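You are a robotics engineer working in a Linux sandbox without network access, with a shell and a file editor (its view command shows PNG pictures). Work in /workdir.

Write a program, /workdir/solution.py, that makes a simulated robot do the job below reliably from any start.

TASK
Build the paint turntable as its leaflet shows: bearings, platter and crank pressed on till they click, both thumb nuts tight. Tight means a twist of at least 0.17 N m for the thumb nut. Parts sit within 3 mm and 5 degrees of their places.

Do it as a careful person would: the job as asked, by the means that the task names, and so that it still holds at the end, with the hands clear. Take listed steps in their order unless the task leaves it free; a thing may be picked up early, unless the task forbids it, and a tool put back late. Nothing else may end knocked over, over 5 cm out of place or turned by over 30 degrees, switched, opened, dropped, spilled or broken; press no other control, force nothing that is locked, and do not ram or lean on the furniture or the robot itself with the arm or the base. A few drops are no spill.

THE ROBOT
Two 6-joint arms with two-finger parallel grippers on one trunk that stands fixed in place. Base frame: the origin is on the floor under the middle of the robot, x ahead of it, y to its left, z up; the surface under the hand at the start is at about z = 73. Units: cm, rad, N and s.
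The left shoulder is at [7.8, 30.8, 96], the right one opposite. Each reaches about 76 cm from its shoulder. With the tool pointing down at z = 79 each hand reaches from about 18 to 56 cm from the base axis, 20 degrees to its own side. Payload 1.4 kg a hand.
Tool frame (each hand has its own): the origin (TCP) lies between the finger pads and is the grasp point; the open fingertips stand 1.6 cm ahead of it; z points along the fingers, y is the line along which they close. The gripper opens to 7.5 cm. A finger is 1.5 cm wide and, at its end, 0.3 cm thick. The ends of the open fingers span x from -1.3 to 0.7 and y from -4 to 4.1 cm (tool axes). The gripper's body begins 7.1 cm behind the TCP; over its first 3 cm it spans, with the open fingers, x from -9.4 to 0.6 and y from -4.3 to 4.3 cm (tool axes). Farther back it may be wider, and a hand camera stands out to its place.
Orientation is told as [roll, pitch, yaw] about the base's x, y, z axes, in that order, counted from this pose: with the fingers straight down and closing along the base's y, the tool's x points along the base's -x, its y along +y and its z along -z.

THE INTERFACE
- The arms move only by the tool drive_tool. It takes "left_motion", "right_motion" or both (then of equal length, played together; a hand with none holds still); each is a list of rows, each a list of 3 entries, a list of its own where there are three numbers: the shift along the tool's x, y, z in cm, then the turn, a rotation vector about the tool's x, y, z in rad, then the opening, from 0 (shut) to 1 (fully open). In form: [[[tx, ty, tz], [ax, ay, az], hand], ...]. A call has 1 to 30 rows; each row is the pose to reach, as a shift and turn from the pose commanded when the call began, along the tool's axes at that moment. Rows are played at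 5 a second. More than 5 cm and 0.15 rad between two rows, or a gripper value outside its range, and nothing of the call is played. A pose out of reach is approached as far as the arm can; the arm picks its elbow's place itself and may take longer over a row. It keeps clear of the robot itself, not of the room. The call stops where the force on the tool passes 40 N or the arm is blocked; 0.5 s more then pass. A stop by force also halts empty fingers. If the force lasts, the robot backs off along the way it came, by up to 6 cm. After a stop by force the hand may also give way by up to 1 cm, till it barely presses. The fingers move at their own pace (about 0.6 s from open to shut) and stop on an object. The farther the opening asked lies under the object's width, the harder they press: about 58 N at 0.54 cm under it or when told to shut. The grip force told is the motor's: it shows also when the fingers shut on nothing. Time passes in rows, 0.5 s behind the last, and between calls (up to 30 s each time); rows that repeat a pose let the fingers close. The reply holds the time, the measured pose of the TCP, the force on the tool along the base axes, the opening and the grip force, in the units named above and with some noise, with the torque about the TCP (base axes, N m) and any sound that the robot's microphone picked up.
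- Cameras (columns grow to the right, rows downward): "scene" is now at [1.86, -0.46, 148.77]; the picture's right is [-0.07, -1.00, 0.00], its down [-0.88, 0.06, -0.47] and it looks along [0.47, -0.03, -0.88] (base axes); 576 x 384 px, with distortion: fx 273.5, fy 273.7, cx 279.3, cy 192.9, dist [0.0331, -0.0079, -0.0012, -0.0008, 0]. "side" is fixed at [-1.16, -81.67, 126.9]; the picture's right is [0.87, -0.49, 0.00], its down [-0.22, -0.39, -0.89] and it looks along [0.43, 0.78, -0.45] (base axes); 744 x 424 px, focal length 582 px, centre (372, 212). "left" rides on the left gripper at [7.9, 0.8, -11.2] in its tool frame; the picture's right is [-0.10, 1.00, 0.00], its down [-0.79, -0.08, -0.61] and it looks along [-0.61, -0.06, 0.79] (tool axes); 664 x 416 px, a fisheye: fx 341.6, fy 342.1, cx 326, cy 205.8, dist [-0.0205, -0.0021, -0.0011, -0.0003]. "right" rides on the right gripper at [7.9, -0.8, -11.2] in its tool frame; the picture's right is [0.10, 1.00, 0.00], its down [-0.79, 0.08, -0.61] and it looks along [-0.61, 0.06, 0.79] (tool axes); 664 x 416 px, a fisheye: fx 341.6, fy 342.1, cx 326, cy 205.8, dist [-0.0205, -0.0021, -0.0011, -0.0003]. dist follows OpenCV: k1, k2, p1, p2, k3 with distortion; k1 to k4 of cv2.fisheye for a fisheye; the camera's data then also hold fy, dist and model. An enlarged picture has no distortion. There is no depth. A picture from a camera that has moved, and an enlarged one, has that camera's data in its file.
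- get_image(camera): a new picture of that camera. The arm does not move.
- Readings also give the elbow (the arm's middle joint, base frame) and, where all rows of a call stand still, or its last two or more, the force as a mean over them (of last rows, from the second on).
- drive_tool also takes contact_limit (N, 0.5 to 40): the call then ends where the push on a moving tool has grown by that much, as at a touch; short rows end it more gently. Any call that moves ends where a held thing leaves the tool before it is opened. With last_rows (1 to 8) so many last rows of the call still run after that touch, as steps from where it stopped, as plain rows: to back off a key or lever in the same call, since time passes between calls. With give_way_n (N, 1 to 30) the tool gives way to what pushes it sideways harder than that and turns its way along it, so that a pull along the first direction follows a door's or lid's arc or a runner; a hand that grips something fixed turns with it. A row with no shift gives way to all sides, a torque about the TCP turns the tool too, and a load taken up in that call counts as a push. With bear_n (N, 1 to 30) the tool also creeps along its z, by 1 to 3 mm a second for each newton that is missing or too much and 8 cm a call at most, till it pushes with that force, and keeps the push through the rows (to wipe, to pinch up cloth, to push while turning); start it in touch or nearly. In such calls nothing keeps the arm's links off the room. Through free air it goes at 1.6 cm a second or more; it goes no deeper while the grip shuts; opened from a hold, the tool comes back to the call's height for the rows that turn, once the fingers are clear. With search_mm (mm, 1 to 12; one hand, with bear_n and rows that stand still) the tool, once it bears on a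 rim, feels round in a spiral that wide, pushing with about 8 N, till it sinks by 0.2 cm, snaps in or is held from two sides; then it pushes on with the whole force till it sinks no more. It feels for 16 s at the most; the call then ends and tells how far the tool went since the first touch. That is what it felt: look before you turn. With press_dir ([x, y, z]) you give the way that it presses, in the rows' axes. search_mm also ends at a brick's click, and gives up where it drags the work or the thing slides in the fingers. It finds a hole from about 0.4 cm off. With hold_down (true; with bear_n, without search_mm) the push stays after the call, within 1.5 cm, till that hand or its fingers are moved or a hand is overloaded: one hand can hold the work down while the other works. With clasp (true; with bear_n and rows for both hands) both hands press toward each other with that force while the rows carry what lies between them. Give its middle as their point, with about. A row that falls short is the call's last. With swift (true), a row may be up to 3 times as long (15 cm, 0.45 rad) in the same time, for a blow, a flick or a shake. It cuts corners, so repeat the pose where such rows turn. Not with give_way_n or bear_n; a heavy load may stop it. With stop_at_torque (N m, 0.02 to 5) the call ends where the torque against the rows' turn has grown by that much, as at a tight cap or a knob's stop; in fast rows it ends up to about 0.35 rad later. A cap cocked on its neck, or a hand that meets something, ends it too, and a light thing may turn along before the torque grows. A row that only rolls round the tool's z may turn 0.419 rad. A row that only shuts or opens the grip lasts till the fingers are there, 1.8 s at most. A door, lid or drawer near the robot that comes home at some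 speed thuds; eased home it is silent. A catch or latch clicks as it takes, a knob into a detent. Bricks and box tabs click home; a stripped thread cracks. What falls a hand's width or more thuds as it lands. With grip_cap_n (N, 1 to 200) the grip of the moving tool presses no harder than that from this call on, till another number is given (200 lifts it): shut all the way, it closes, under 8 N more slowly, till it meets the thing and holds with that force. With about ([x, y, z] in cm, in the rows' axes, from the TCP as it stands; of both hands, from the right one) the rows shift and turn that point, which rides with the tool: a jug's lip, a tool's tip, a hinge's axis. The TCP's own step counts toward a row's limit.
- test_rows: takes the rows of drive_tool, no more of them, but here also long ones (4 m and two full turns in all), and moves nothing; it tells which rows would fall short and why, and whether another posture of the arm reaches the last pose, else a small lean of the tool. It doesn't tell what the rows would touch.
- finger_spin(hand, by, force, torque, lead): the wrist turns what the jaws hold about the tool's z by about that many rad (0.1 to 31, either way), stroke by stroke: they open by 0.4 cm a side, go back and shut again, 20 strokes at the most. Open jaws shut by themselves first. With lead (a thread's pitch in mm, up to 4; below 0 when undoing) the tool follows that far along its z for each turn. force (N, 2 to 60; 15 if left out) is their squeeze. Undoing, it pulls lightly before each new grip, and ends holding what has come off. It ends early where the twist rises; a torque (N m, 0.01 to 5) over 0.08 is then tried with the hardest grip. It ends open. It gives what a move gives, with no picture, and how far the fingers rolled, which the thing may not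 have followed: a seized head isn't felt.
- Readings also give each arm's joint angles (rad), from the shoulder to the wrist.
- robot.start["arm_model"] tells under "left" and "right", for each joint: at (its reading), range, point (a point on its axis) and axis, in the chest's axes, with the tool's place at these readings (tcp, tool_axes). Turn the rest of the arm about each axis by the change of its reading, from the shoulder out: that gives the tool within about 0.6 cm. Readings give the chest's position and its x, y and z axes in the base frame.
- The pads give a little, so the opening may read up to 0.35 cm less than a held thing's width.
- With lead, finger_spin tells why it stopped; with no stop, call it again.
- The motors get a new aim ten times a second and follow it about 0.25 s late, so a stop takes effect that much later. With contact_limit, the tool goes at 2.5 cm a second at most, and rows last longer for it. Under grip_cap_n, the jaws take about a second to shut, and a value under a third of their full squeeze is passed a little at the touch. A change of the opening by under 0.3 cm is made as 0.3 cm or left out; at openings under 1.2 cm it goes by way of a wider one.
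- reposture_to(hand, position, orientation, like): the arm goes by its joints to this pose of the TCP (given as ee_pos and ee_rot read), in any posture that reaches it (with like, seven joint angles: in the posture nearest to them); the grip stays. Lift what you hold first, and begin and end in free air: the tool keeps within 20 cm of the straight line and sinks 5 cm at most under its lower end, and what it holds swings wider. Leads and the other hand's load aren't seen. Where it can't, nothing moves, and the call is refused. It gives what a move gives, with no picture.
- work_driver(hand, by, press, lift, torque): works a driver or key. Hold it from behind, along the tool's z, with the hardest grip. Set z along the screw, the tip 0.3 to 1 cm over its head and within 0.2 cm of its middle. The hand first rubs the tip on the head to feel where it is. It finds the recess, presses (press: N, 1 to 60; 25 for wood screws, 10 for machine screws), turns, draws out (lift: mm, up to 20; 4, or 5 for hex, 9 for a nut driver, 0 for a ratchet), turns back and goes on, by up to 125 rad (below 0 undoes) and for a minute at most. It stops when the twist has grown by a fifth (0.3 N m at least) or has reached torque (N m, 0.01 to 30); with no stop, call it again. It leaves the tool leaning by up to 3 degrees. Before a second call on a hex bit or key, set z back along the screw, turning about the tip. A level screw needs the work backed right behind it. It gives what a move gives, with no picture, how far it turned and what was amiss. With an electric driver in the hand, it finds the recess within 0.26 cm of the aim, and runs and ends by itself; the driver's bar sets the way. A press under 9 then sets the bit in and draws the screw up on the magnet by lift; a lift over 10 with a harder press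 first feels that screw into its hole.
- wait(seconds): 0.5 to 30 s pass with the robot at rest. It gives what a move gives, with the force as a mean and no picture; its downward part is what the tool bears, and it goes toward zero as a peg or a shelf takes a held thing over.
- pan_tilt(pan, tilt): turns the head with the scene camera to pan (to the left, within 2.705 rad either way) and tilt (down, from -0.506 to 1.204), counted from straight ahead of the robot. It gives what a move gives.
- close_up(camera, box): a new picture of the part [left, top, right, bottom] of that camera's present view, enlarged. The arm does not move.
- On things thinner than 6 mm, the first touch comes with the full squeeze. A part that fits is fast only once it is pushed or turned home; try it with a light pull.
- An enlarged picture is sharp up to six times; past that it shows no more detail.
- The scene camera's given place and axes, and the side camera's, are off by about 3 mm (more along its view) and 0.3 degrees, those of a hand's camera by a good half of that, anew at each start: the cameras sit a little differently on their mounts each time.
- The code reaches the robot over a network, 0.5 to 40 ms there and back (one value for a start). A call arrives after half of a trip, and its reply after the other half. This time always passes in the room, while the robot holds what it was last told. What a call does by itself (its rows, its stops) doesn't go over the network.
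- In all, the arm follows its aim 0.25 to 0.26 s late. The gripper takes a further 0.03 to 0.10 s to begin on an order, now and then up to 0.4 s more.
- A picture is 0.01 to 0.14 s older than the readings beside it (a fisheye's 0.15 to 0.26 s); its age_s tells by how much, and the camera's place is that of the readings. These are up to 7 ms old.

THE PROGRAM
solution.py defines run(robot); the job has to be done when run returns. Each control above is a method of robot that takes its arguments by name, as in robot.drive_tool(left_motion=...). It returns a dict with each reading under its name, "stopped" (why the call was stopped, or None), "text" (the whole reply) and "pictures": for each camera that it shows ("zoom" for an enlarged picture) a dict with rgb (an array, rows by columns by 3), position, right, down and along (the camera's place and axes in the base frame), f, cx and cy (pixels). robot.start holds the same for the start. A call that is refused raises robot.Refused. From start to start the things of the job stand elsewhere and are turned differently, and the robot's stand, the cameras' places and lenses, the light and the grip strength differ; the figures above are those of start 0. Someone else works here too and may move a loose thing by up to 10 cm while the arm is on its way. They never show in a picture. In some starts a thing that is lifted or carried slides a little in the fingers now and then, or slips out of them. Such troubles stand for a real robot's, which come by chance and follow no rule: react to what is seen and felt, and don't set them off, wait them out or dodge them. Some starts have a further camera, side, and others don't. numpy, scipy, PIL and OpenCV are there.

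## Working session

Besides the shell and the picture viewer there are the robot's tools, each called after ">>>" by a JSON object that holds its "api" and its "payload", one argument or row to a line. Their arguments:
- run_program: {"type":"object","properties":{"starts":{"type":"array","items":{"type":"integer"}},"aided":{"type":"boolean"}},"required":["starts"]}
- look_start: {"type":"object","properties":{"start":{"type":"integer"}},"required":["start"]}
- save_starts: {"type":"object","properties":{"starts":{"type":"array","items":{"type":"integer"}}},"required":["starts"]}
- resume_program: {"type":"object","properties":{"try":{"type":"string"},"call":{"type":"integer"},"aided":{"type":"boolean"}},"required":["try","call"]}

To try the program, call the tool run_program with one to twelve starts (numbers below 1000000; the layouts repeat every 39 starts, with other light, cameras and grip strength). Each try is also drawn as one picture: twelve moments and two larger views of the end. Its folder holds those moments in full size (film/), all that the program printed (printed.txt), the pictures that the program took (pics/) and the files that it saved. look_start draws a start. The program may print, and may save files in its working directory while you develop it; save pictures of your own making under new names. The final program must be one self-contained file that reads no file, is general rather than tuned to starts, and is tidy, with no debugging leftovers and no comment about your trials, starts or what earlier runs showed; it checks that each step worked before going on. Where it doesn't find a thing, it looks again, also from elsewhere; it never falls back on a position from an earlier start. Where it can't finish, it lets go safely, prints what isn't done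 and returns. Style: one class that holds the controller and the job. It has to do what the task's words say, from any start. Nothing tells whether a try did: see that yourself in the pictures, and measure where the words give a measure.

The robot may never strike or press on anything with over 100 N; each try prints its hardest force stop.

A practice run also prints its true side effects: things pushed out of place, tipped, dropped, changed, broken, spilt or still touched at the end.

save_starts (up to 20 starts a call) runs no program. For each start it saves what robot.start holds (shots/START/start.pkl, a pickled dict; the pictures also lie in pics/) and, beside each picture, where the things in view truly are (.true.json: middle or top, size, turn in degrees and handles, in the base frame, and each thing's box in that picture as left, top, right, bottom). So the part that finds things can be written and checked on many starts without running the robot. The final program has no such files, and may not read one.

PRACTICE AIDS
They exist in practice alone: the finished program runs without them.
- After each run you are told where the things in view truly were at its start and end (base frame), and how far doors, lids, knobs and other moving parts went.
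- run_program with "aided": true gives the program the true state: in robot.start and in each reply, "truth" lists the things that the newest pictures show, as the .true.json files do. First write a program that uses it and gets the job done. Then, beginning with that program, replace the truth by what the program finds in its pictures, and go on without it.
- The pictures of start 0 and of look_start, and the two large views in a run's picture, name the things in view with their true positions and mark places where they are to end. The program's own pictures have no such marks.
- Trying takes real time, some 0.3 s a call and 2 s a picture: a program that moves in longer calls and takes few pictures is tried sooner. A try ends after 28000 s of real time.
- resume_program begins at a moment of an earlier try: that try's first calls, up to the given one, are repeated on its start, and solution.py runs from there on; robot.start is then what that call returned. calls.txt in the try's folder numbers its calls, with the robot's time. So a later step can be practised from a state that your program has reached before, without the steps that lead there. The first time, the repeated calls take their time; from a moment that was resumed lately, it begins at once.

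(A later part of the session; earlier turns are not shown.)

```bash
cd /workdir && cat src/65_placing.py src/70_fitting.py src/75_nuts.py; cat lg.sh
```

```text
    # ------------------------------------------------------------ putting in place

    def see_base(self, arm, view, guess, reach, spread, without=None):
        """Measures the base, and how the gears on it are turned."""
        tool = self.tool_of(arm)
        blockers = self.own_fingers(arm) + ([(tool @ arm.grip, arm.held.kind.bulk)] if arm.held else [])
        match, gears = fit(view, [guess], self.assembly((), without), reach, spread, blockers), []
        for gear in [] if self.fitted(COVER) else self.fitted(*GEARS):
            if gear is without or norm(gear.place[:2, 3] - tool[:2, 3]) > 9:
                continue
            turns = [match.place @ gear.seat @ spin(gear.kind.period * share) for share in (0, 0.25, 0.5, 0.75)]
            teeth = fit(view, turns, gear.kind.patches, 0.4, [0.2, 0.2, 0.05, 0.01, 0.01, 0.1], blockers)
            if teeth.score > 0.3 and teeth.count > 50:
                gear.seat = pose(gear.seat[:3, 3]) @ spin(heading(inv(match.place) @ teeth.place))
                gears.append(gear)
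        if gears:
            match = fit(view, [match.place], self.assembly(gears, without), 0.4, spread, blockers)
        if match.score < 0.19:
            raise Setback('the base is not where it was')
        self.set_base(match.place)
        return match.place

    def look_at_work(self, arm):
        """A picture of the held part and of what lies under it."""
        return self.look(arm, apply(self.tool_of(arm), PAD + [1.5, 0, 1]), 12 if arm.held.kind is COVER else 7.5)

    def observe(self, arm, base, roughly=False):
        """Measures the held part and the base in one picture. Returns the base's pose and the part's pose on it."""
        self.check_hold(arm)
        view = self.look_at_work(arm)
        self.see_grip(arm, view, 0.6 if roughly else 0.2)
        spread = [0.5, 0.5, 0.3, 0.01, 0.01, 0.02] if roughly else [0.12, 0.12, 0.1, 0.005, 0.005, 0.005]
        base = self.see_base(arm, view, base, 1.5 if roughly else 0.5, spread)
        return base, inv(base) @ self.tool_of(arm) @ arm.grip

    def carry_to(self, arm, step):
        """Brings the held part over its seat, turned as suits the arm and its camera best."""
        kind = step.kind
        turns = [0] if kind is COVER else np.arange(36) * 10 * DEG
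        holds = np.array([spin(turn) @ inv(arm.grip) for turn in turns])
        tools = self.nearly_seated(step) @ holds
        costs, angles = rate(arm, tools, kind.hold.width + 1, self.obstacles())
        over = self.base.place @ pose((step.seat[0, 3], 0, step.entry + 2.3)) @ holds
        costs[solve_joints(arm, over, angles, arm.offset)[1] < 0.03] = np.inf
        if kind in KEYED:
            costs += 0.5 * cramped(costs, 3)
        crosswise = tools[:, :3, 1] @ self.base.place[:3, 1]
        k = np.argmin(costs + 0.2 * norm(angles - arm.read, axis=1) + 1.5 * crosswise ** 2)
        if np.isinf(costs[k]):
            raise Setback(f'the {kind.name} does not reach its place in this grip')
        self.travel(arm, solve_joints(arm, over[k], angles[k], arm.offset)[0][0])

    def come_beside(self, arm, step):
        """Sets a held gear down beside its neighbour with a tooth facing a gap, so that they can mesh sideways."""
        kind, base = step.kind, self.base.place
        neighbour, = self.fitted(GEARS[GEARS.index(kind) - 1])
        beside = np.array([step.seat[0, 3] + 0.55, 0, step.entry + 0.18])
        for attempt in range(5):
            base, local = self.observe(arm, base, attempt == 0)
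            meshing = (0.5 - heading(neighbour.seat) / neighbour.kind.period) * kind.period
            turn = wrap(meshing - heading(local), kind.period)
            if (np.abs(local[:3, 3] - beside) < [0.3, 0.15, 0.15]).all() and abs(turn) < 0.06:
                return
            if local[2, 3] > 1.4:
                self.glide(arm, base @ pose(beside + 0.7 * UP) @ spin(heading(local) + turn) @ inv(arm.grip), 4)
            self.glide(arm, base @ pose(beside) @ spin(heading(local) + turn) @ inv(arm.grip), 3, free=False)

    def line_up(self, arm, step):
        """Sets the held part just over the mouth of its seat, by the camera. Returns what was seen there last."""
        kind, base = step.kind, self.base.place
        gap = 0.12 if kind in GEARS[1:] else 0.55 if kind is COVER else 0.35
        for attempt in range(8):
            base, local = self.observe(arm, base, attempt == 0 and kind not in GEARS[1:])
            now, turn = base @ local, wrap(-heading(local)) if kind is COVER else None
            mouth = base @ pose((step.seat[0, 3], 0, step.entry)) @ spin(heading(local) + (turn or 0))
            arc = self.speeds_of(arm, now[:3, 3])[:3, 1]
            arc /= arc[2]
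            above = now[2, 3] - mouth[2, 3]
            miss, turn_miss = norm(mouth[:3, 3] + above * arc - now[:3, 3]), 9 * abs(turn or 0)
            if above < -0.1 and miss < 0.25 and kind in GEARS[1:]:
                break
            askew = lean(local) > (0.02 if kind is COVER else 0.04)
            if askew or abs(above - gap - 0.1) > 0.3 or miss > 0.45 or turn_miss > 0.3:
                self.glide(arm, pose(gap * arc) @ mouth @ inv(arm.grip), 4)
                turn = turn and wrap(heading(mouth) - heading(self.tool_of(arm) @ arm.grip))
            elif max(miss, turn_miss) < 0.05 + 0.008 * attempt:
                break
            self.nudge(arm, arm.grip[:3, 3], mouth[:3, 3], turn, 9)
        return base, inv(base) @ self.tool_of(arm) @ arm.grip

    def sink(self, arm, base, step, height, turn=None):
        """Takes the held part to a height on its seat's axis, and to a heading if one is given."""
        if turn is None:
            turn = 0 if step.kind is COVER else heading(inv(base) @ self.tool_of(arm) @ arm.grip)
        self.glide(arm, base @ pose((step.seat[0, 3], 0, height)) @ spin(turn) @ inv(arm.grip), 3, free=False)

    def wiggle(self, arm):
        """Circles the wrist ever wider while the held part bears on a rim, till it drops."""
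        top, centre = self.tool_of(arm)[2, 3], arm.aim
        circle = np.array([[0, 0, 0, np.cos(turn), np.sin(turn), 0] for turn in np.arange(10) * np.pi / 4])
        for radius in (1.4, 2.0, 2.7, 3.4, 4.2):
            self.play(arm, [*(centre + circle * radius * DEG), centre])
            if self.tool_of(arm)[2, 3] < top - 0.2:
                return

    def twist_in(self, arm, base, step, local):
        """Turns a socket to and fro, as far as the hand has room, while it bears on its hexagon, till it drops."""
        turns, mouth = heading(local) + 12 * DEG * np.arange(-4, 5), base @ pose((step.seat[0, 3], 0, step.entry - 0.5))
        tools = np.array([mouth @ spin(turn) @ inv(arm.grip) for turn in turns])
        costs, angles = rate(arm, tools, arm.width, self.obstacles())
        free = (costs < CROWDED) & (np.abs(angles - arm.read).max(1) < 1.2)
        for k in (5, 6, 7, 8, 4, 3, 2, 1, 0):
            if free[min(k, 4):max(k, 4) + 1].all():
                self.sink(arm, base, step, step.entry - 0.9, turns[k])
                if (inv(base) @ self.tool_of(arm) @ arm.grip)[2, 3] < step.entry - 0.6:
                    return

    def enter(self, arm, step):
        """Starts the held part on its seat. Returns the base's pose."""
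        keyed = step.kind in KEYED
        started = step.entry - (0.5 if keyed else 0.25 if step.kind in (SLEEVE, NUT) else 0.35)
        for attempt in range(3 + 2 * keyed):
            if keyed or not attempt:
                self.carry_to(arm, step)
            if step.kind in GEARS[1:]:
                self.come_beside(arm, step)
            base, local = self.line_up(arm, step)
            self.lower(arm, max(local[2, 3] - step.entry + 0.1, 0), 1.0)
            for stalled in (False, True):
                if stalled and keyed:
                    self.twist_in(arm, base, step, local)
                elif stalled:
                    self.wiggle(arm)
                self.sink(arm, base, step, step.entry - 0.75 - 0.15 * keyed)
                base, local = self.observe(arm, base)
                beside = norm((local - step.seat)[:2, 3]) > 0.7
                if self.clicked or local[2, 3] < started and not beside:
                    return base
                if beside:
                    break
            self.rise(arm, max(1.2 + keyed, step.entry + 0.9 - local[2, 3]), 4)
        raise Setback(f'the {step.kind.name} does not go on')

    def push(self, arm, point, force):
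        """Presses down through a point of the tool for a moment, and eases off again within the same call."""
        light, firm = (self.pushing(arm, apply(self.tool_of(arm), point), each) for each in (2, force))
        rows = self.paced(arm, [firm], 15)
        self.play(arm, rows + [firm] * 2 + list(np.linspace(firm, light, len(rows) + 1)[1:]) + [light])

    def push_home(self, arm, point, forces):
        """Presses harder and harder until all clicks that are due have come."""
        for force in forces:
            if self.owed > 0 or not self.clicked:
                self.push(arm, point, force)
        self.relax(arm)

    def leave(self, arm, step):
        """Lets go of the held part on its seat."""
        kind, part = step.kind, arm.held
        self.let_go(arm)
        turn = 0 if kind is COVER else heading(inv(self.base.place) @ part.place)
        step.part, part.seat = part, lifted(step.seat, 0.55 * (kind is NUT)) @ spin(turn)
        self.set_base(self.base.place)

    def place(self, arm, step):
        """Puts the held part on its seat, and checks it there unless it has clicked."""
        if step.kind is BEARING:
            self.carry_to(arm, step)
            self.lower(arm, self.line_up(arm, step)[1][2, 3] + 0.2, 1)
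        else:
            base = self.enter(arm, step)
            if step.kind in KEYED:
                self.push_home(arm, arm.grip[:3, 3], (14, 21, 28))
            elif step.kind is not NUT:
                self.sink(arm, base, step, step.seat[2, 3] - 0.1)
        self.leave(arm, step)
        self.rise(arm, 3.2 if step.kind is CRANK else 2.5)
        if not self.clicked:
            self.inspect(arm, step)

    def see_seat(self, arm, step):
        """Measures a part that was put in place. Returns the base's pose, and the part's pose on it if it is seen."""
        kind, part = step.kind, step.part
        view = self.look(arm, apply(part.place, kind.middle), 12 if kind is COVER else 7.5)
        base = self.see_base(arm, view, self.base.place, 0.8, [0.3, 0.3, 0.2, 0.01, 0.01, 0.03], part)
        turns = (0, kind.period / 3, -kind.period / 3) if kind in GEARS else (0, 0.3, -0.3) if kind is CRANK else (0,)
        match = fit(view, [base @ part.seat @ spin(turn) for turn in turns], kind.patches, 0.5,
                    [0.03, 0.03, 0.4, 0.03, 0.03, 0.1 if len(turns) > 1 else 0.01], self.own_fingers(arm))
        return base, inv(base) @ match.place if match.score > (0.17 if kind is COVER else 0.25) else None

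    def inspect(self, arm, step):
        """Checks that a part sits at its place, and returns the base's pose."""
        step.doubted = True
        base, local = self.see_seat(arm, step)
        if sits(step, local):
            height, turn = (local - step.seat)[2, 3] * (step.kind is NUT), heading(local) * (step.kind is not COVER)
            step.part.seat = lifted(step.seat, height) @ spin(turn)
        elif step.turns < THREADED:
            raise Setback(f'the {step.kind.name} does not sit at its place')
        step.doubted = False
        return base

    def second_opinion(self, step):
        """Looks from above at a part that failed its check, and takes it for loose if it fails again."""
        part = step.part
        for arm in sorted(self.arms, key=lambda arm: norm(arm.points[0] - part.place[:3, 3])):
            if step.doubted and self.view_from_above(arm, part.place[:3, 3]):
                base, local = self.see_seat(arm, step)
                step.doubted = False
                if not sits(step, local) and step.turns < THREADED:
                    step.part, step.turns, part.seat = None, 0.0, None
                    if local is None:
                        self.survey()
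                    else:
                        part.place = base @ local

    def reach_over(self, part, top):
        """Brings the hand that suits best over a fitted part, with the fingertips toward this height on it."""
        holds = np.array([tool_pose((0, 0, top + 0.6), turn, tilt) @ pose((0, 0, -1.6))
                          for tilt in TILTS[2:] for turn in np.arange(24) * 15 * DEG])
        tools, obstacles, options = part.place @ holds, self.obstacles(), []
        for arm in self.arms:
            costs, angles = rate(arm, tools, 1.6, obstacles)
            costs += (np.arccos(-tools[:, 2, 2]) / 0.3) ** 2 + 1.5 * norm(angles - arm.read, axis=1)
            options.append((costs.min(), arm, tools[costs.argmin()], angles[costs.argmin()]))
        cost, arm, tool, angles = min(options, key=lambda option: option[0])
        if np.isinf(cost):
            raise Setback(f'the {part.kind.name} is out of reach')
        self.hover(arm, tool, 0.8, angles, 1.6)
        return arm, tool

    def press(self, step):
        """Presses a part that lies on its seat till it clicks, with a fingertip on either side of its middle."""
        part = step.part
        top = part.kind.pieces[0][:, 2].max() + 0.1
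        arm, tool = self.reach_over(part, top)
        tip = np.array([np.clip(0.04 - 12 * tool[2, 0], -0.52, 0.6), 0, 1.6])
        for _ in range(3):
            point = apply(self.inspect(arm, step) @ part.seat, [0, 0, top])
            arc = self.speeds_of(arm, point)[:3, 1]
            self.glide(arm, pose(point + 0.35 * arc / arc[2] - apply(tool, tip)) @ tool, 4)
            self.nudge(arm, tip, point, tolerance=0.06)
            self.lower(arm, (apply(self.tool_of(arm), tip) - point)[2] + 0.05, 3)
            self.push_home(arm, tip, (14, 21, 27, 32))
            self.rise(arm, 1.4)
            if self.clicked:
                return
        raise Setback(f'the {part.kind.name} does not click')

    # ------------------------------------------------------------ the thumb nuts

    def plan_strokes(self, step):
        """The arm and the grips, in clockwise order, with which a nut is turned best."""
        obstacles, best = self.obstacles(step.part), SimpleNamespace(cost=np.inf)
        for arm in self.arms:
            for tilt in TILTS[2:]:
                holds = np.array([lifted(grip_pose(NUT, 0, -k * STROKE_STEP, tilt), 0.22) for k in range(48)])
                costs, angles = rate(arm, self.base.place @ step.seat @ holds, STROKE_OPENING, obstacles)
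                for count in (21, 17, 13, 9, 7, 5):
                    runs = (np.arange(48)[:, None] + np.arange(count)) % 48
                    totals = costs[runs].max(1) + 60 / count + (tilt / 0.25) ** 2 + 2 * np.abs(angles[runs, 5].mean(1))
                    totals[np.abs(np.diff(angles[runs], axis=1)).max((1, 2)) > 0.4] = np.inf
                    cost, chosen = totals.min() + self.parked(arm), runs[totals.argmin()]
                    if cost < best.cost:
                        best = SimpleNamespace(arm=arm, cost=cost, holds=holds[chosen], angles=angles[chosen])
        if np.isinf(best.cost):
            raise Setback('the thumb nut is out of reach')
        return best

    def stroke(self, arm, path, opening, squeeze, force=0.0, speed=14):
        """Shuts or opens the fingers and then turns the hand along a path while it bears down with a force."""
        jacobians = forward(arm, path + arm.offset)[1]
        way = np.sign(np.gradient(path, axis=0)) * (np.ptp(path, axis=0) > 0.15 * DEG)
        aims = path + arm.sag + way * arm.friction - force * jacobians[:, 2] / STIFFNESS
        self.play(arm, [arm.aim] + self.paced(arm, aims, speed), opening, squeeze)

    def twist_on(self, arm, point):
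        """The torque in N m that the hand reads against a clockwise turn about the vertical through a point."""
        lever = (self.tool_of(arm)[:3, 3] - point) / 100
        return (self.reply[arm.name + '_wrist_torque'] + np.cross(lever, self.reply[arm.name + '_wrist_force']))[2]

    def firm_stroke(self, arm, step, path, centre):
        """Turns a nut bit by bit, bearing down to keep the base still, and notes the twist beyond the idle reading."""
        too_high = (self.tool_of(arm) - forward(arm, path[0] + arm.offset)[0])[2, 3]
        if abs(too_high) > 0.28:
            self.lower(arm, too_high)
        force = min(13, 7 * DEG / np.abs(self.speeds_of(arm, centre)[2] / STIFFNESS).max())
        while len(path) > 1 and not tight(step.twists):
            count = 1 if step.proofs or max(step.twists[-4:], default=0) > 0.12 else 3
            self.stroke(arm, path[:count + 1], 0, FULL_GRIP, force, 6)
            step.twists.append(self.twist_on(arm, centre) - np.median(step.idle or [0.14]))
            path = path[count:]
        self.relax(arm)
        if tight(step.twists):
            step.proofs, step.twists = step.proofs + 1, []

    def screw_down(self, step):
        """Runs a nut down with light strokes, in which the pads would slip, and tightens it with firm ones."""
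        plan = self.plan_strokes(step)
        arm, part, sweep = plan.arm, step.part, (len(plan.holds) - 1) * STROKE_STEP / (2 * np.pi)
        self.hover(arm, self.base.place @ step.seat @ plan.holds[0], 2.5, plan.angles[0], STROKE_OPENING)
        for _ in range(int(10 / sweep)):
            nut = self.inspect(arm, step) @ pose(part.seat[:3, 3])
            path, back = (solve_joints(arm, lifted(nut, height) @ plan.holds, plan.angles, arm.offset)[0]
                          for height in (0, 0.8))
            self.glide(arm, nut @ plan.holds[0], 4)
            if step.twists or step.proofs or step.turns >= 6.5 or (part.seat - step.seat)[2, 3] <= 0.18:
                self.firm_stroke(arm, step, path, nut[:3, 3])
            else:
                self.stroke(arm, path, 0, 8, 2)
                step.idle.append(self.twist_on(arm, nut[:3, 3]))
            step.turns += sweep
            if step.proofs == PROOFS:
                part.seat = step.seat
                self.relax(arm, STROKE_OPENING, 2)
                self.rise(arm, 2.5)
                return
            reached = norm(path - arm.read, axis=1).argmin()
            self.stroke(arm, np.vstack([arm.read, back[reached::-1]]), STROKE_OPENING, 8)
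        raise Setback('the thumb nut does not get tight')
#!/bin/sh
# lg.sh [run dir or ''] [extra exclude pattern] [from call] [to call]
R=${1:-$(ls -d /workdir/runs/* | tail -1)}
grep -v "glide(\|travel(\|nudge(\|fit pic.*score 0\.[4-9]\|let_go\|get_image\|line_up(r\|line_up(l\|${2:-zzzz}" $R/log.txt | awk -v a=${3:-0} -v b=${4:-99999} '{n=substr($0,2,4)+0; if(n>=a&&n<=b) print}' | sed 's/  */ /g; s/\[ /[/g' | cut -c1-170
```

```bash
cd /workdir && cat src/35_survey.py src/25_parts.py
```

```text
# ---------------------------------------------------------------- finding the kit on the table

CELL, GRID_ORIGIN, GRID_SHAPE = 0.25, np.array([5.0, -75.0]), (340, 520)
WALL = 30.0  # the height given to what stands behind the kit
GRID = np.dstack(np.meshgrid(*map(np.arange, GRID_SHAPE), indexing='ij')) * CELL + GRID_ORIGIN


def disc(radius):
    return cv2.getStructuringElement(cv2.MORPH_ELLIPSE, (2 * round(radius) + 1,) * 2)


def morphed(mask, operation, radius):
    """A grid mask eroded, dilated, opened or closed by a radius in cm."""
    return cv2.morphologyEx(mask.astype(np.uint8), operation, disc(radius / CELL)) > 0


def areas_over(mask, area):
    """The connected areas of a grid mask that are larger than area, with their holes filled."""
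    loops = cv2.findContours(mask.astype(np.uint8), cv2.RETR_EXTERNAL, cv2.CHAIN_APPROX_SIMPLE)[0]
    large = [loop for loop in loops if cv2.contourArea(loop) * CELL ** 2 > area]
    return cv2.drawContours(np.zeros(GRID_SHAPE, np.uint8), large, -1, 1, -1) > 0


def from_above(view, image, height):
    """An image as it would appear on the grid if all that it shows lay so high above the table; 0 outside it."""
    points = apply(inv(view.camera), np.dstack([GRID, np.full(GRID_SHAPE, TABLE + height)]))
    return cv2.remap(image, pixels(view, points).astype(np.float32), None, cv2.INTER_LINEAR)


def washed_out(view):
    """Whether a view is so bright that the table's colour is lost."""
    return np.median(from_above(view, view.image, 0)[(np.abs(GRID - [46, -8]) < [15, 20]).all(2)], 0).max() > 249


def against_table(view):
    """How much more yellow, red and dark than the table each pixel is."""
    tones = tone_of(view.image, np.array([YELLOW, RED, DARK]).T)
    above = from_above(view, tones, 0)
    seen = above.any(2)
    nearest = np.argsort(norm((GRID[seen] - [50, -15]) * [1, 0.72], axis=1))[:28000]
    return tones - np.median(above[seen][nearest], axis=0)


def coloured(tones, kind):
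    return ((tones > kind.colour[:, 0]) & (tones < kind.colour[:, 1])).all(-1)


def spots(view, tones, kind, allowed, count):
    """The places that stand out most in a part's colour and size, each with the heading of its length."""
    length, width, height = kind.spot
    leading = np.abs(kind.colour.mean(1)).argmax()
    strength = from_above(view, np.sqrt(np.abs(tones[..., leading])) * coloured(tones, kind), height)
    span = np.arange(-int(length / CELL * 0.5 + 6), int(length / CELL * 0.5 + 6) + 1) * CELL
    x, y = np.meshgrid(span, span, indexing='ij')
    headings, responses = np.arange(0, np.pi, 4 * DEG if length > width else np.pi), []
    for angle in headings:
        along, across = x * np.cos(angle) + y * np.sin(angle), y * np.cos(angle) - x * np.sin(angle)
        beyond = np.maximum(np.abs(along) - length / 2, np.abs(across) - width / 2) if length > width \
            else np.hypot(x, y) - width / 2
        inner, outer = beyond < 0, (beyond > 0.2) & (beyond < 1.2)
        responses.append(cv2.filter2D(strength, -1, inner / inner.sum() - outer / outer.sum()))
    response, found = np.max(responses, 0) * allowed, []
    while len(found) < count and response.max() > 0.06:
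        cell = np.unravel_index(response.argmax(), GRID_SHAPE)
        found.append((np.r_[GRID[cell], TABLE + height], headings[np.argmax([each[cell] for each in responses])]))
        response[norm(GRID - GRID[cell], axis=2) < max(0.6 * length, 2)] = 0
    return found


def attitudes(kind, length):
    """Ways in which a part may rest, in groups from likely to unlikely."""
    def around(count, tip, rolls=(0,)):
        return [spin(2 * np.pi * k / count) @ pose(turn=(tip * DEG, 0, 0)) @ spin(roll)
                for k in range(count) for roll in rolls]

    if kind in (BASE, COVER):
        return [[spin(length), spin(length + np.pi)]]
    if kind is CRANK:
        return [around(24, 90, (-0.12, np.pi + 0.12)) + around(24, 0), around(24, 157, (np.pi / 2,))]
    if kind in GEARS:
        rolls, rim = (0, kind.period / 2), kind.corners[:, 0].max() - 0.45
        on_stub, on_top = np.degrees(np.arctan2([1.03, kind.height - 2.2], rim))
        upright = around(1, 0, np.arange(3) * kind.period / 3)
        return [upright + around(6, on_stub / 2, rolls) + around(12, on_stub, rolls),
                around(16, 90, rolls) + around(16, 180 - on_top, rolls)]
    if kind in (BEARING, SLEEVE):
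        return [around(1, 0), around(24, 89) + around(8, 25)]
    return [around(1, 0), around(1, 180), around(24, 90) + around(8, 25) + around(8, 155)]


def cell_of(points):
    """The grid's row and column under each point."""
    cells = np.clip(np.round((points[..., :2] - GRID_ORIGIN) / CELL).astype(int), 0, np.array(GRID_SHAPE) - 1)
    return cells[..., 0], cells[..., 1]


def floor_under(view, point, ground):
    """The level on which a thing stands that would be at this point if it stood on the table."""
    pixel = pixels(view, apply(inv(view.camera), point))
    rises = [rise for rise in np.arange(0.2, 8, 0.2)
             if ground[cell_of(ray_to_level(view, pixel, point[2] + rise))] > rise - 0.1]
    return TABLE + max(rises, default=0)


def resting(view, kind, turn, point, floor):
    """The pose with this turn that stands on the floor and has its middle in line with point."""
    corners = apply(turn, kind.corners - kind.middle)
    middle = ray_to_level(view, pixels(view, apply(inv(view.camera), point)), floor - corners[:, 2].min())
    return pose(middle) @ turn @ pose(-kind.middle)


def sighting(view, tones, kind, point, length, floor, blockers):
    """The best fit of a part near a point. Its score counts both the outline and the colour inside it."""
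    best = None
    for turns in attitudes(kind, length):
        guesses = [resting(view, kind, turn, point, floor) for turn in turns]
        tip = 0.1 if len(turns) > 2 else 0.02
        match = fit(view, guesses, kind.patches, 1.2, [0.8, 0.8, 0.8, tip, tip, 0.1], blockers)
        inside = paint(view, match.place, kind.patches[0].pieces)[0]
        if kind is BEARING:
            inside &= 1 - paint(view, match.place, kind.patches[1].pieces)[0]
        for place, pieces in blockers:
            inside &= 1 - paint(view, place, pieces)[0]
        match.score *= min(1, coloured(tones[inside > 0], kind).sum() / (kind.fill * inside.sum() + 20))
        if best is None or match.score > best.score + 0.05:
            best = match
        if best.score > max(0.42, kind.least + 0.08) or best.score < 0.1 and kind not in GEARS:
            break
    best.place = resting(view, kind, pose(turn=twist(best.place)[3:]), apply(best.place, kind.middle), floor)
    return best


def table_top(view, tones):
    """Where on the grid a view shows the table, with what stands on it."""
    above = from_above(view, tones, 0)
    pale = morphed(above[..., 0] < -0.15, cv2.MORPH_OPEN, 0.5)
    wood = morphed((np.abs(above) < [0.15, 0.3, 0.7]).all(2) & above.any(2), cv2.MORPH_OPEN, 0.5)
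    return morphed(~areas_over(pale, 400), cv2.MORPH_DILATE, 1.5) & morphed(areas_over(wood, 60), cv2.MORPH_DILATE, 4)


def find_kit(view, tones, wanted, known, ground, rest):
    """Fits for as many of the wanted parts as can be seen.

    known holds the (pose, pieces) of things to pass over, ground the heights of what a part may lie on, and rest
    the least height at which the cover lies.
    """
    allowed = table_top(view, tones) & (np.abs(GRID - [46, -5]) < [31, 55]).all(2) & (ground < WALL)
    found, known = [], list(known)
    for kind in wanted:
        hidden = np.zeros(tones.shape[:2], np.uint8)
        for place, pieces in known:
            paint(view, place, pieces, hidden)
        best = None
        for point, length in spots(view, tones * (1 - cv2.dilate(hidden, disc(2))[..., None]), kind, allowed, 6):
            floor = max(floor_under(view, point, ground), TABLE + rest * (kind is COVER))
            match = sighting(view, tones, kind, point, length, floor, known)
            if match.score > (best.score if best else kind.least):
                best = match
            if best and best.score > kind.least + 0.08:
                break
        if best:
            found.append(SimpleNamespace(kind=kind, place=best.place, seat=None, seen=None))
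            known.append((best.place, kind.pieces))
    return found


def clutter_map(view, tones, known):
    """The height of all else on the table, as far as one view bounds it, and where the table is bare."""
    yellow, red, dark = np.moveaxis(cv2.GaussianBlur(tones, (0, 0), 1.5), 2, 0)
    parts = np.zeros(tones.shape[:2], np.uint8)
    for place, pieces in known:
        paint(view, place, pieces, parts)
    others = cv2.dilate(parts, disc(7)) == 0
    tall = ((yellow < -0.16) | (red > 0.3)) & others
    odd = tall | ((yellow + 2 * red > 0.24) | (dark > 0.7)) & others

    def at(mask, height):
        return from_above(view, mask.astype(np.float32), height) > 0.4

    bare = areas_over(at(~odd, 0), 1000) & at(~odd, 0)
    depth = np.cumsum(bare, 0) * CELL
    standing = depth > 3
    for height in (0, 1.5):
        solid = morphed(morphed(at(odd, height) & (depth > 3), cv2.MORPH_OPEN, 0.25), cv2.MORPH_CLOSE, 0.75)
        solid |= at(~others, height) & morphed(solid, cv2.MORPH_CLOSE, 3.5)
        standing &= areas_over(solid, 5)
    heights = 1.7 * standing.astype(np.float32)
    for height in range(3, 11):
        standing &= at(tall, height)
        heights[standing] = height + 0.2
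    heights[morphed(heights > 7, cv2.MORPH_DILATE, 4.5) & (heights > 0) & (heights < 3)] = 3
    wall = morphed(areas_over(at(tall, 0), 200) & (depth > 20), cv2.MORPH_OPEN, 2)
    heights[np.cumsum(wall, 0) > 0] = WALL
    return heights, bare


# ---------------------------------------------------------------- the kit; each part's origin is the middle of its foot

def gear_pieces(teeth, hexagon):
    pitch = teeth / 10
    tooth = np.array([[pitch + x, side * y, z] for side in (1, -1) for x, y, zs in (
        (-0.28, 0.12, (1.135, 2.02)), (-0.02, 0.133, (1.135, 2.02)), (0.18, 0.043, (1.135, 2.02)),
        (0.095, 0.015, (0.985, 2.17)), (-0.28, 0.025, (0.985, 2.17))) for z in zs])
    pieces = [turned((0.39, 0), (0.49, 0.1), (0.49, 1)), turned((pitch - 0.24, 0.985), (pitch - 0.24, 2.17))]
    if hexagon:
        pieces += [turned((0.59, 2.17), (0.59, 3.35)), turned((0.58, 3.35), (0.58, 4.41), (0.36, 4.68), corners=6)]
    else:
        pieces += [turned((0.59, 2.17), (0.59, 3.15), (0.42, 3.37))]
    return pieces + [apply(spin(2 * np.pi * k / teeth), tooth) for k in range(teeth)]


def kind(name, pieces, patches, spot, colour, least, period=0.0, bulk=None, fill=0.7):
    """A sort of part.

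    spot is the length, width and height of the area that shows it up, colour its ranges of yellow, red and dark
    against the table, least the lowest score of a fit that counts as a find, period the turn after which it
    looks the same (0 if it is round), and fill the least share of its outline that has its colour.
    """
    corners = np.vstack(pieces)
    return SimpleNamespace(name=name, pieces=pieces, patches=patches, spot=spot, colour=np.array(colour), least=least,
                           period=period, bulk=bulk or pieces, fill=fill, corners=corners, height=corners[:, 2].max(),
                           middle=(corners.min(0) + corners.max(0)) / 2)


def gear_kind(name, teeth, hexagon, tone, colour):
    pieces = gear_pieces(teeth, hexagon)
    bulk = [turned((teeth / 10 + 0.2, 1), (teeth / 10 + 0.2, 2.17)), turned((0.6, 0), (0.6, 4.68 if hexagon else 3.37))]
    return kind(name, pieces, [patch(pieces, tone)], (teeth / 5, teeth / 5, 1.6), colour, 0.36, 2 * np.pi / teeth, bulk)


POCKETS, STUDS = (-4.265, 0.39, 3.83), (-9.48, 9.48)
GREY, BRASS = [(-0.5, -0.15), (-0.2, 0), (-0.6, 0.15)], [(0.2, 3), (-0.1, 0.32), (-0.5, 1.2)]
PLATE = [block((-11.25, 11.25), (-3, 3), (-1.6, 0))]
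POSTS = [turned((0.285, 0), (0.285, 3.82), (0.185, 3.92), x=x, corners=16) for x in STUDS]
BASE = kind('base', PLATE + POSTS,
            [patch([PLATE[0][1::2]], PALE, POSTS), patch([ring(1.42, 0, x) for x in POCKETS], ANY, POSTS),
             patch(POSTS, ANY)],
            (22.5, 6, 1.6), GREY, 0.25, 2 * np.pi)
RACE = [turned((1.23, 0), (1.3, 0.07), (1.3, 0.73), (1.23, 0.8))]
BEARING = kind('bearing', RACE,
               [patch([ring(1.112, 0.8)], RED, facing=1), patch([ring(0.727, 0.8)], -RED, facing=1), patch(RACE, ANY)],
               (2.3, 2.3, 0.8), [(-0.3, 0.6), (0.2, 2), (-0.3, 1)], 0.3)
GEARS = [gear_kind('blue gear', 26, True, BLUE, [(-3, -0.6), (-2, -0.2), (-0.2, 2)]),
         gear_kind('yellow gear', 20, False, YELLOW, [(0.35, 3), (-0.15, 0.2), (-0.5, 1.2)]),
         gear_kind('green gear', 14, True, GREEN, [(-0.45, 1.2), (-3, -0.4), (0, 2)])]
TUBE = [turned((0.76, 0), (0.8, 0.04), (0.8, 1.96), (0.76, 2))]
SLEEVE = kind('sleeve', TUBE, [patch(TUBE, DARK), patch([ring(0.45, 2)], DARK, facing=1)], (1.8, 1.8, 1.2),
              [(-0.7, 0.9), (-0.3, 0.16), (0.45, 3)], 0.5)
PANE = [block((-10.65, 10.65), (-1.59, 1.59), (0, 0.8))]
BORES = [[ring(0.645, z, x) for x in POCKETS] + [ring(0.34, z, x) for x in STUDS] for z in (0.19, 0.66)]
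COVER = kind('cover', PANE,
             [patch(PANE, BLUE), patch(BORES[0], -BLUE, within=BORES[1]), patch(BORES[1], -BLUE, within=BORES[0])],
             (21.3, 3.4, 1.8), [(-0.6, -0.13), (-0.4, -0.1), (-0.4, 0.4)], 0.28, 2 * np.pi)
KNOB = [turned((1.12, 0.34), (1.2, 0.42), (1.2, 1.32), (1.12, 1.4)), turned((0.74, 0), (0.74, 0.34))]
NUT = kind('thumb nut', KNOB,
           [patch(KNOB, YELLOW), patch([ring(0.41, 1.4)], ANY, facing=1), patch([ring(1.16, 1.37)], ANY, facing=1),
            patch([ring(0.41, 0)], ANY, facing=-1), patch([ring(0.72, 0)], ANY, facing=-1)],
           (2.5, 2.5, 0.9), BRASS, 0.44, fill=0.35)
DISC = [turned((2.73, 1.2), (2.8, 1.27), (2.8, 2.04), (2.74, 2.1)), turned((1.21, 0), (1.24, 0.03), (1.24, 1.2))]
PLATTER = kind('platter', DISC, [patch(DISC, ANY), patch([ring(2.74, 2.1)], PALE - DARK, facing=1),
                                 patch([ring(2.445, 2.1)], DARK, facing=1), patch([ring(2.35, 2.1)], -DARK, facing=1)],
               (5.6, 5.6, 1.8), GREY, 0.24)
LEVER = [turned((0.94, 0), (1, 0.06), (1, 1.54), (0.94, 1.6)),
         np.vstack([block((0.5, 3.46), (-0.58, 0.58), (0, 0.8)), block((0.5, 3.46), (-0.64, 0.64), (0.06, 0.74))])]
HANDLE = [turned((0.63, 0.8), (0.63, 2.82), (0.45, 3), x=2.8)]
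CRANK = kind('crank', LEVER + HANDLE, [patch(LEVER, RED, HANDLE), patch(HANDLE, DARK, LEVER)],
             (4, 4, 1), [(-0.2, 1.3), (0.5, 3), (0, 2)], 0.52, 2 * np.pi)
# The crank can be gripped along these of its axes, at these middles and with these widths.
CRANK_SPANS = [(0, (1.23, 0, 0.8), 4.46), (1, (0, 0, 0.8), 2), (2, (0, 0, 0.8), 1.6),
               (2, (2.8, 0, 1.5), 3), (0, (2.8, 0, 2.3), 1.26)]
CLICKING, KEYED = (BEARING, PLATTER, CRANK), (PLATTER, CRANK)
KIT = [BASE, COVER, *GEARS, PLATTER, CRANK, BEARING, BEARING, BEARING, SLEEVE, SLEEVE, NUT, NUT]

# How each part is gripped: the lowest height for the fingertips, the width between the pads, the places along the
# part's x, the headings of the hand (all for a round grip), and the lean from which the part still settles on its foot.
for kinds, floor, width, places, headings, settles in (
        ([BEARING], 0.22, 2.6, [0], None, 45), (GEARS, 2.5, 1.18, [0], None, 45), ([SLEEVE], 0.7, 1.6, [0], None, 22),
        ([COVER], 0.05, 3.2, [0, -2, 2, -4, 4], [0, np.pi], 30), ([NUT], 0.45, 2.4, [0], None, 28),
        ([PLATTER], 1.1, 5.6, [0], None, 25), ([CRANK], 0.35, 4.46, [1.23], [np.pi / 2, -np.pi / 2], 27)):
    for each in kinds:
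        each.hold = SimpleNamespace(floor=floor, width=width, places=places, headings=headings, settles=settles * DEG)

# The leaflet: each part with its place along the base, and the heights of its foot when seated and at first touch.
LEAFLET = ([(BEARING, x, -0.5, -0.07) for x in POCKETS] + [(gear, x, -0.5, 0.22) for gear, x in zip(GEARS, POCKETS)]
           + [(SLEEVE, x, 0, 3.8) for x in STUDS] + [(COVER, 0, 2, 3.95)] + [(NUT, x, 2.8, 3.9) for x in STUDS]
           + [(PLATTER, POCKETS[0], 2.95, 4.1), (CRANK, POCKETS[2], 2.95, 4.1)])
HEXAGON_END = [turned((0.55, 3.3), (0.55, 4.41), (0.33, 4.68), corners=16)]
SHAFT_ENDS = [patch(HEXAGON_END, BLUE), patch([ring(0.59, 3.2)], YELLOW), patch(HEXAGON_END, GREEN)]
COVER_REST = [block((-8, 8), (-2.8, 2.8), (-1.2, 0.3))]
```

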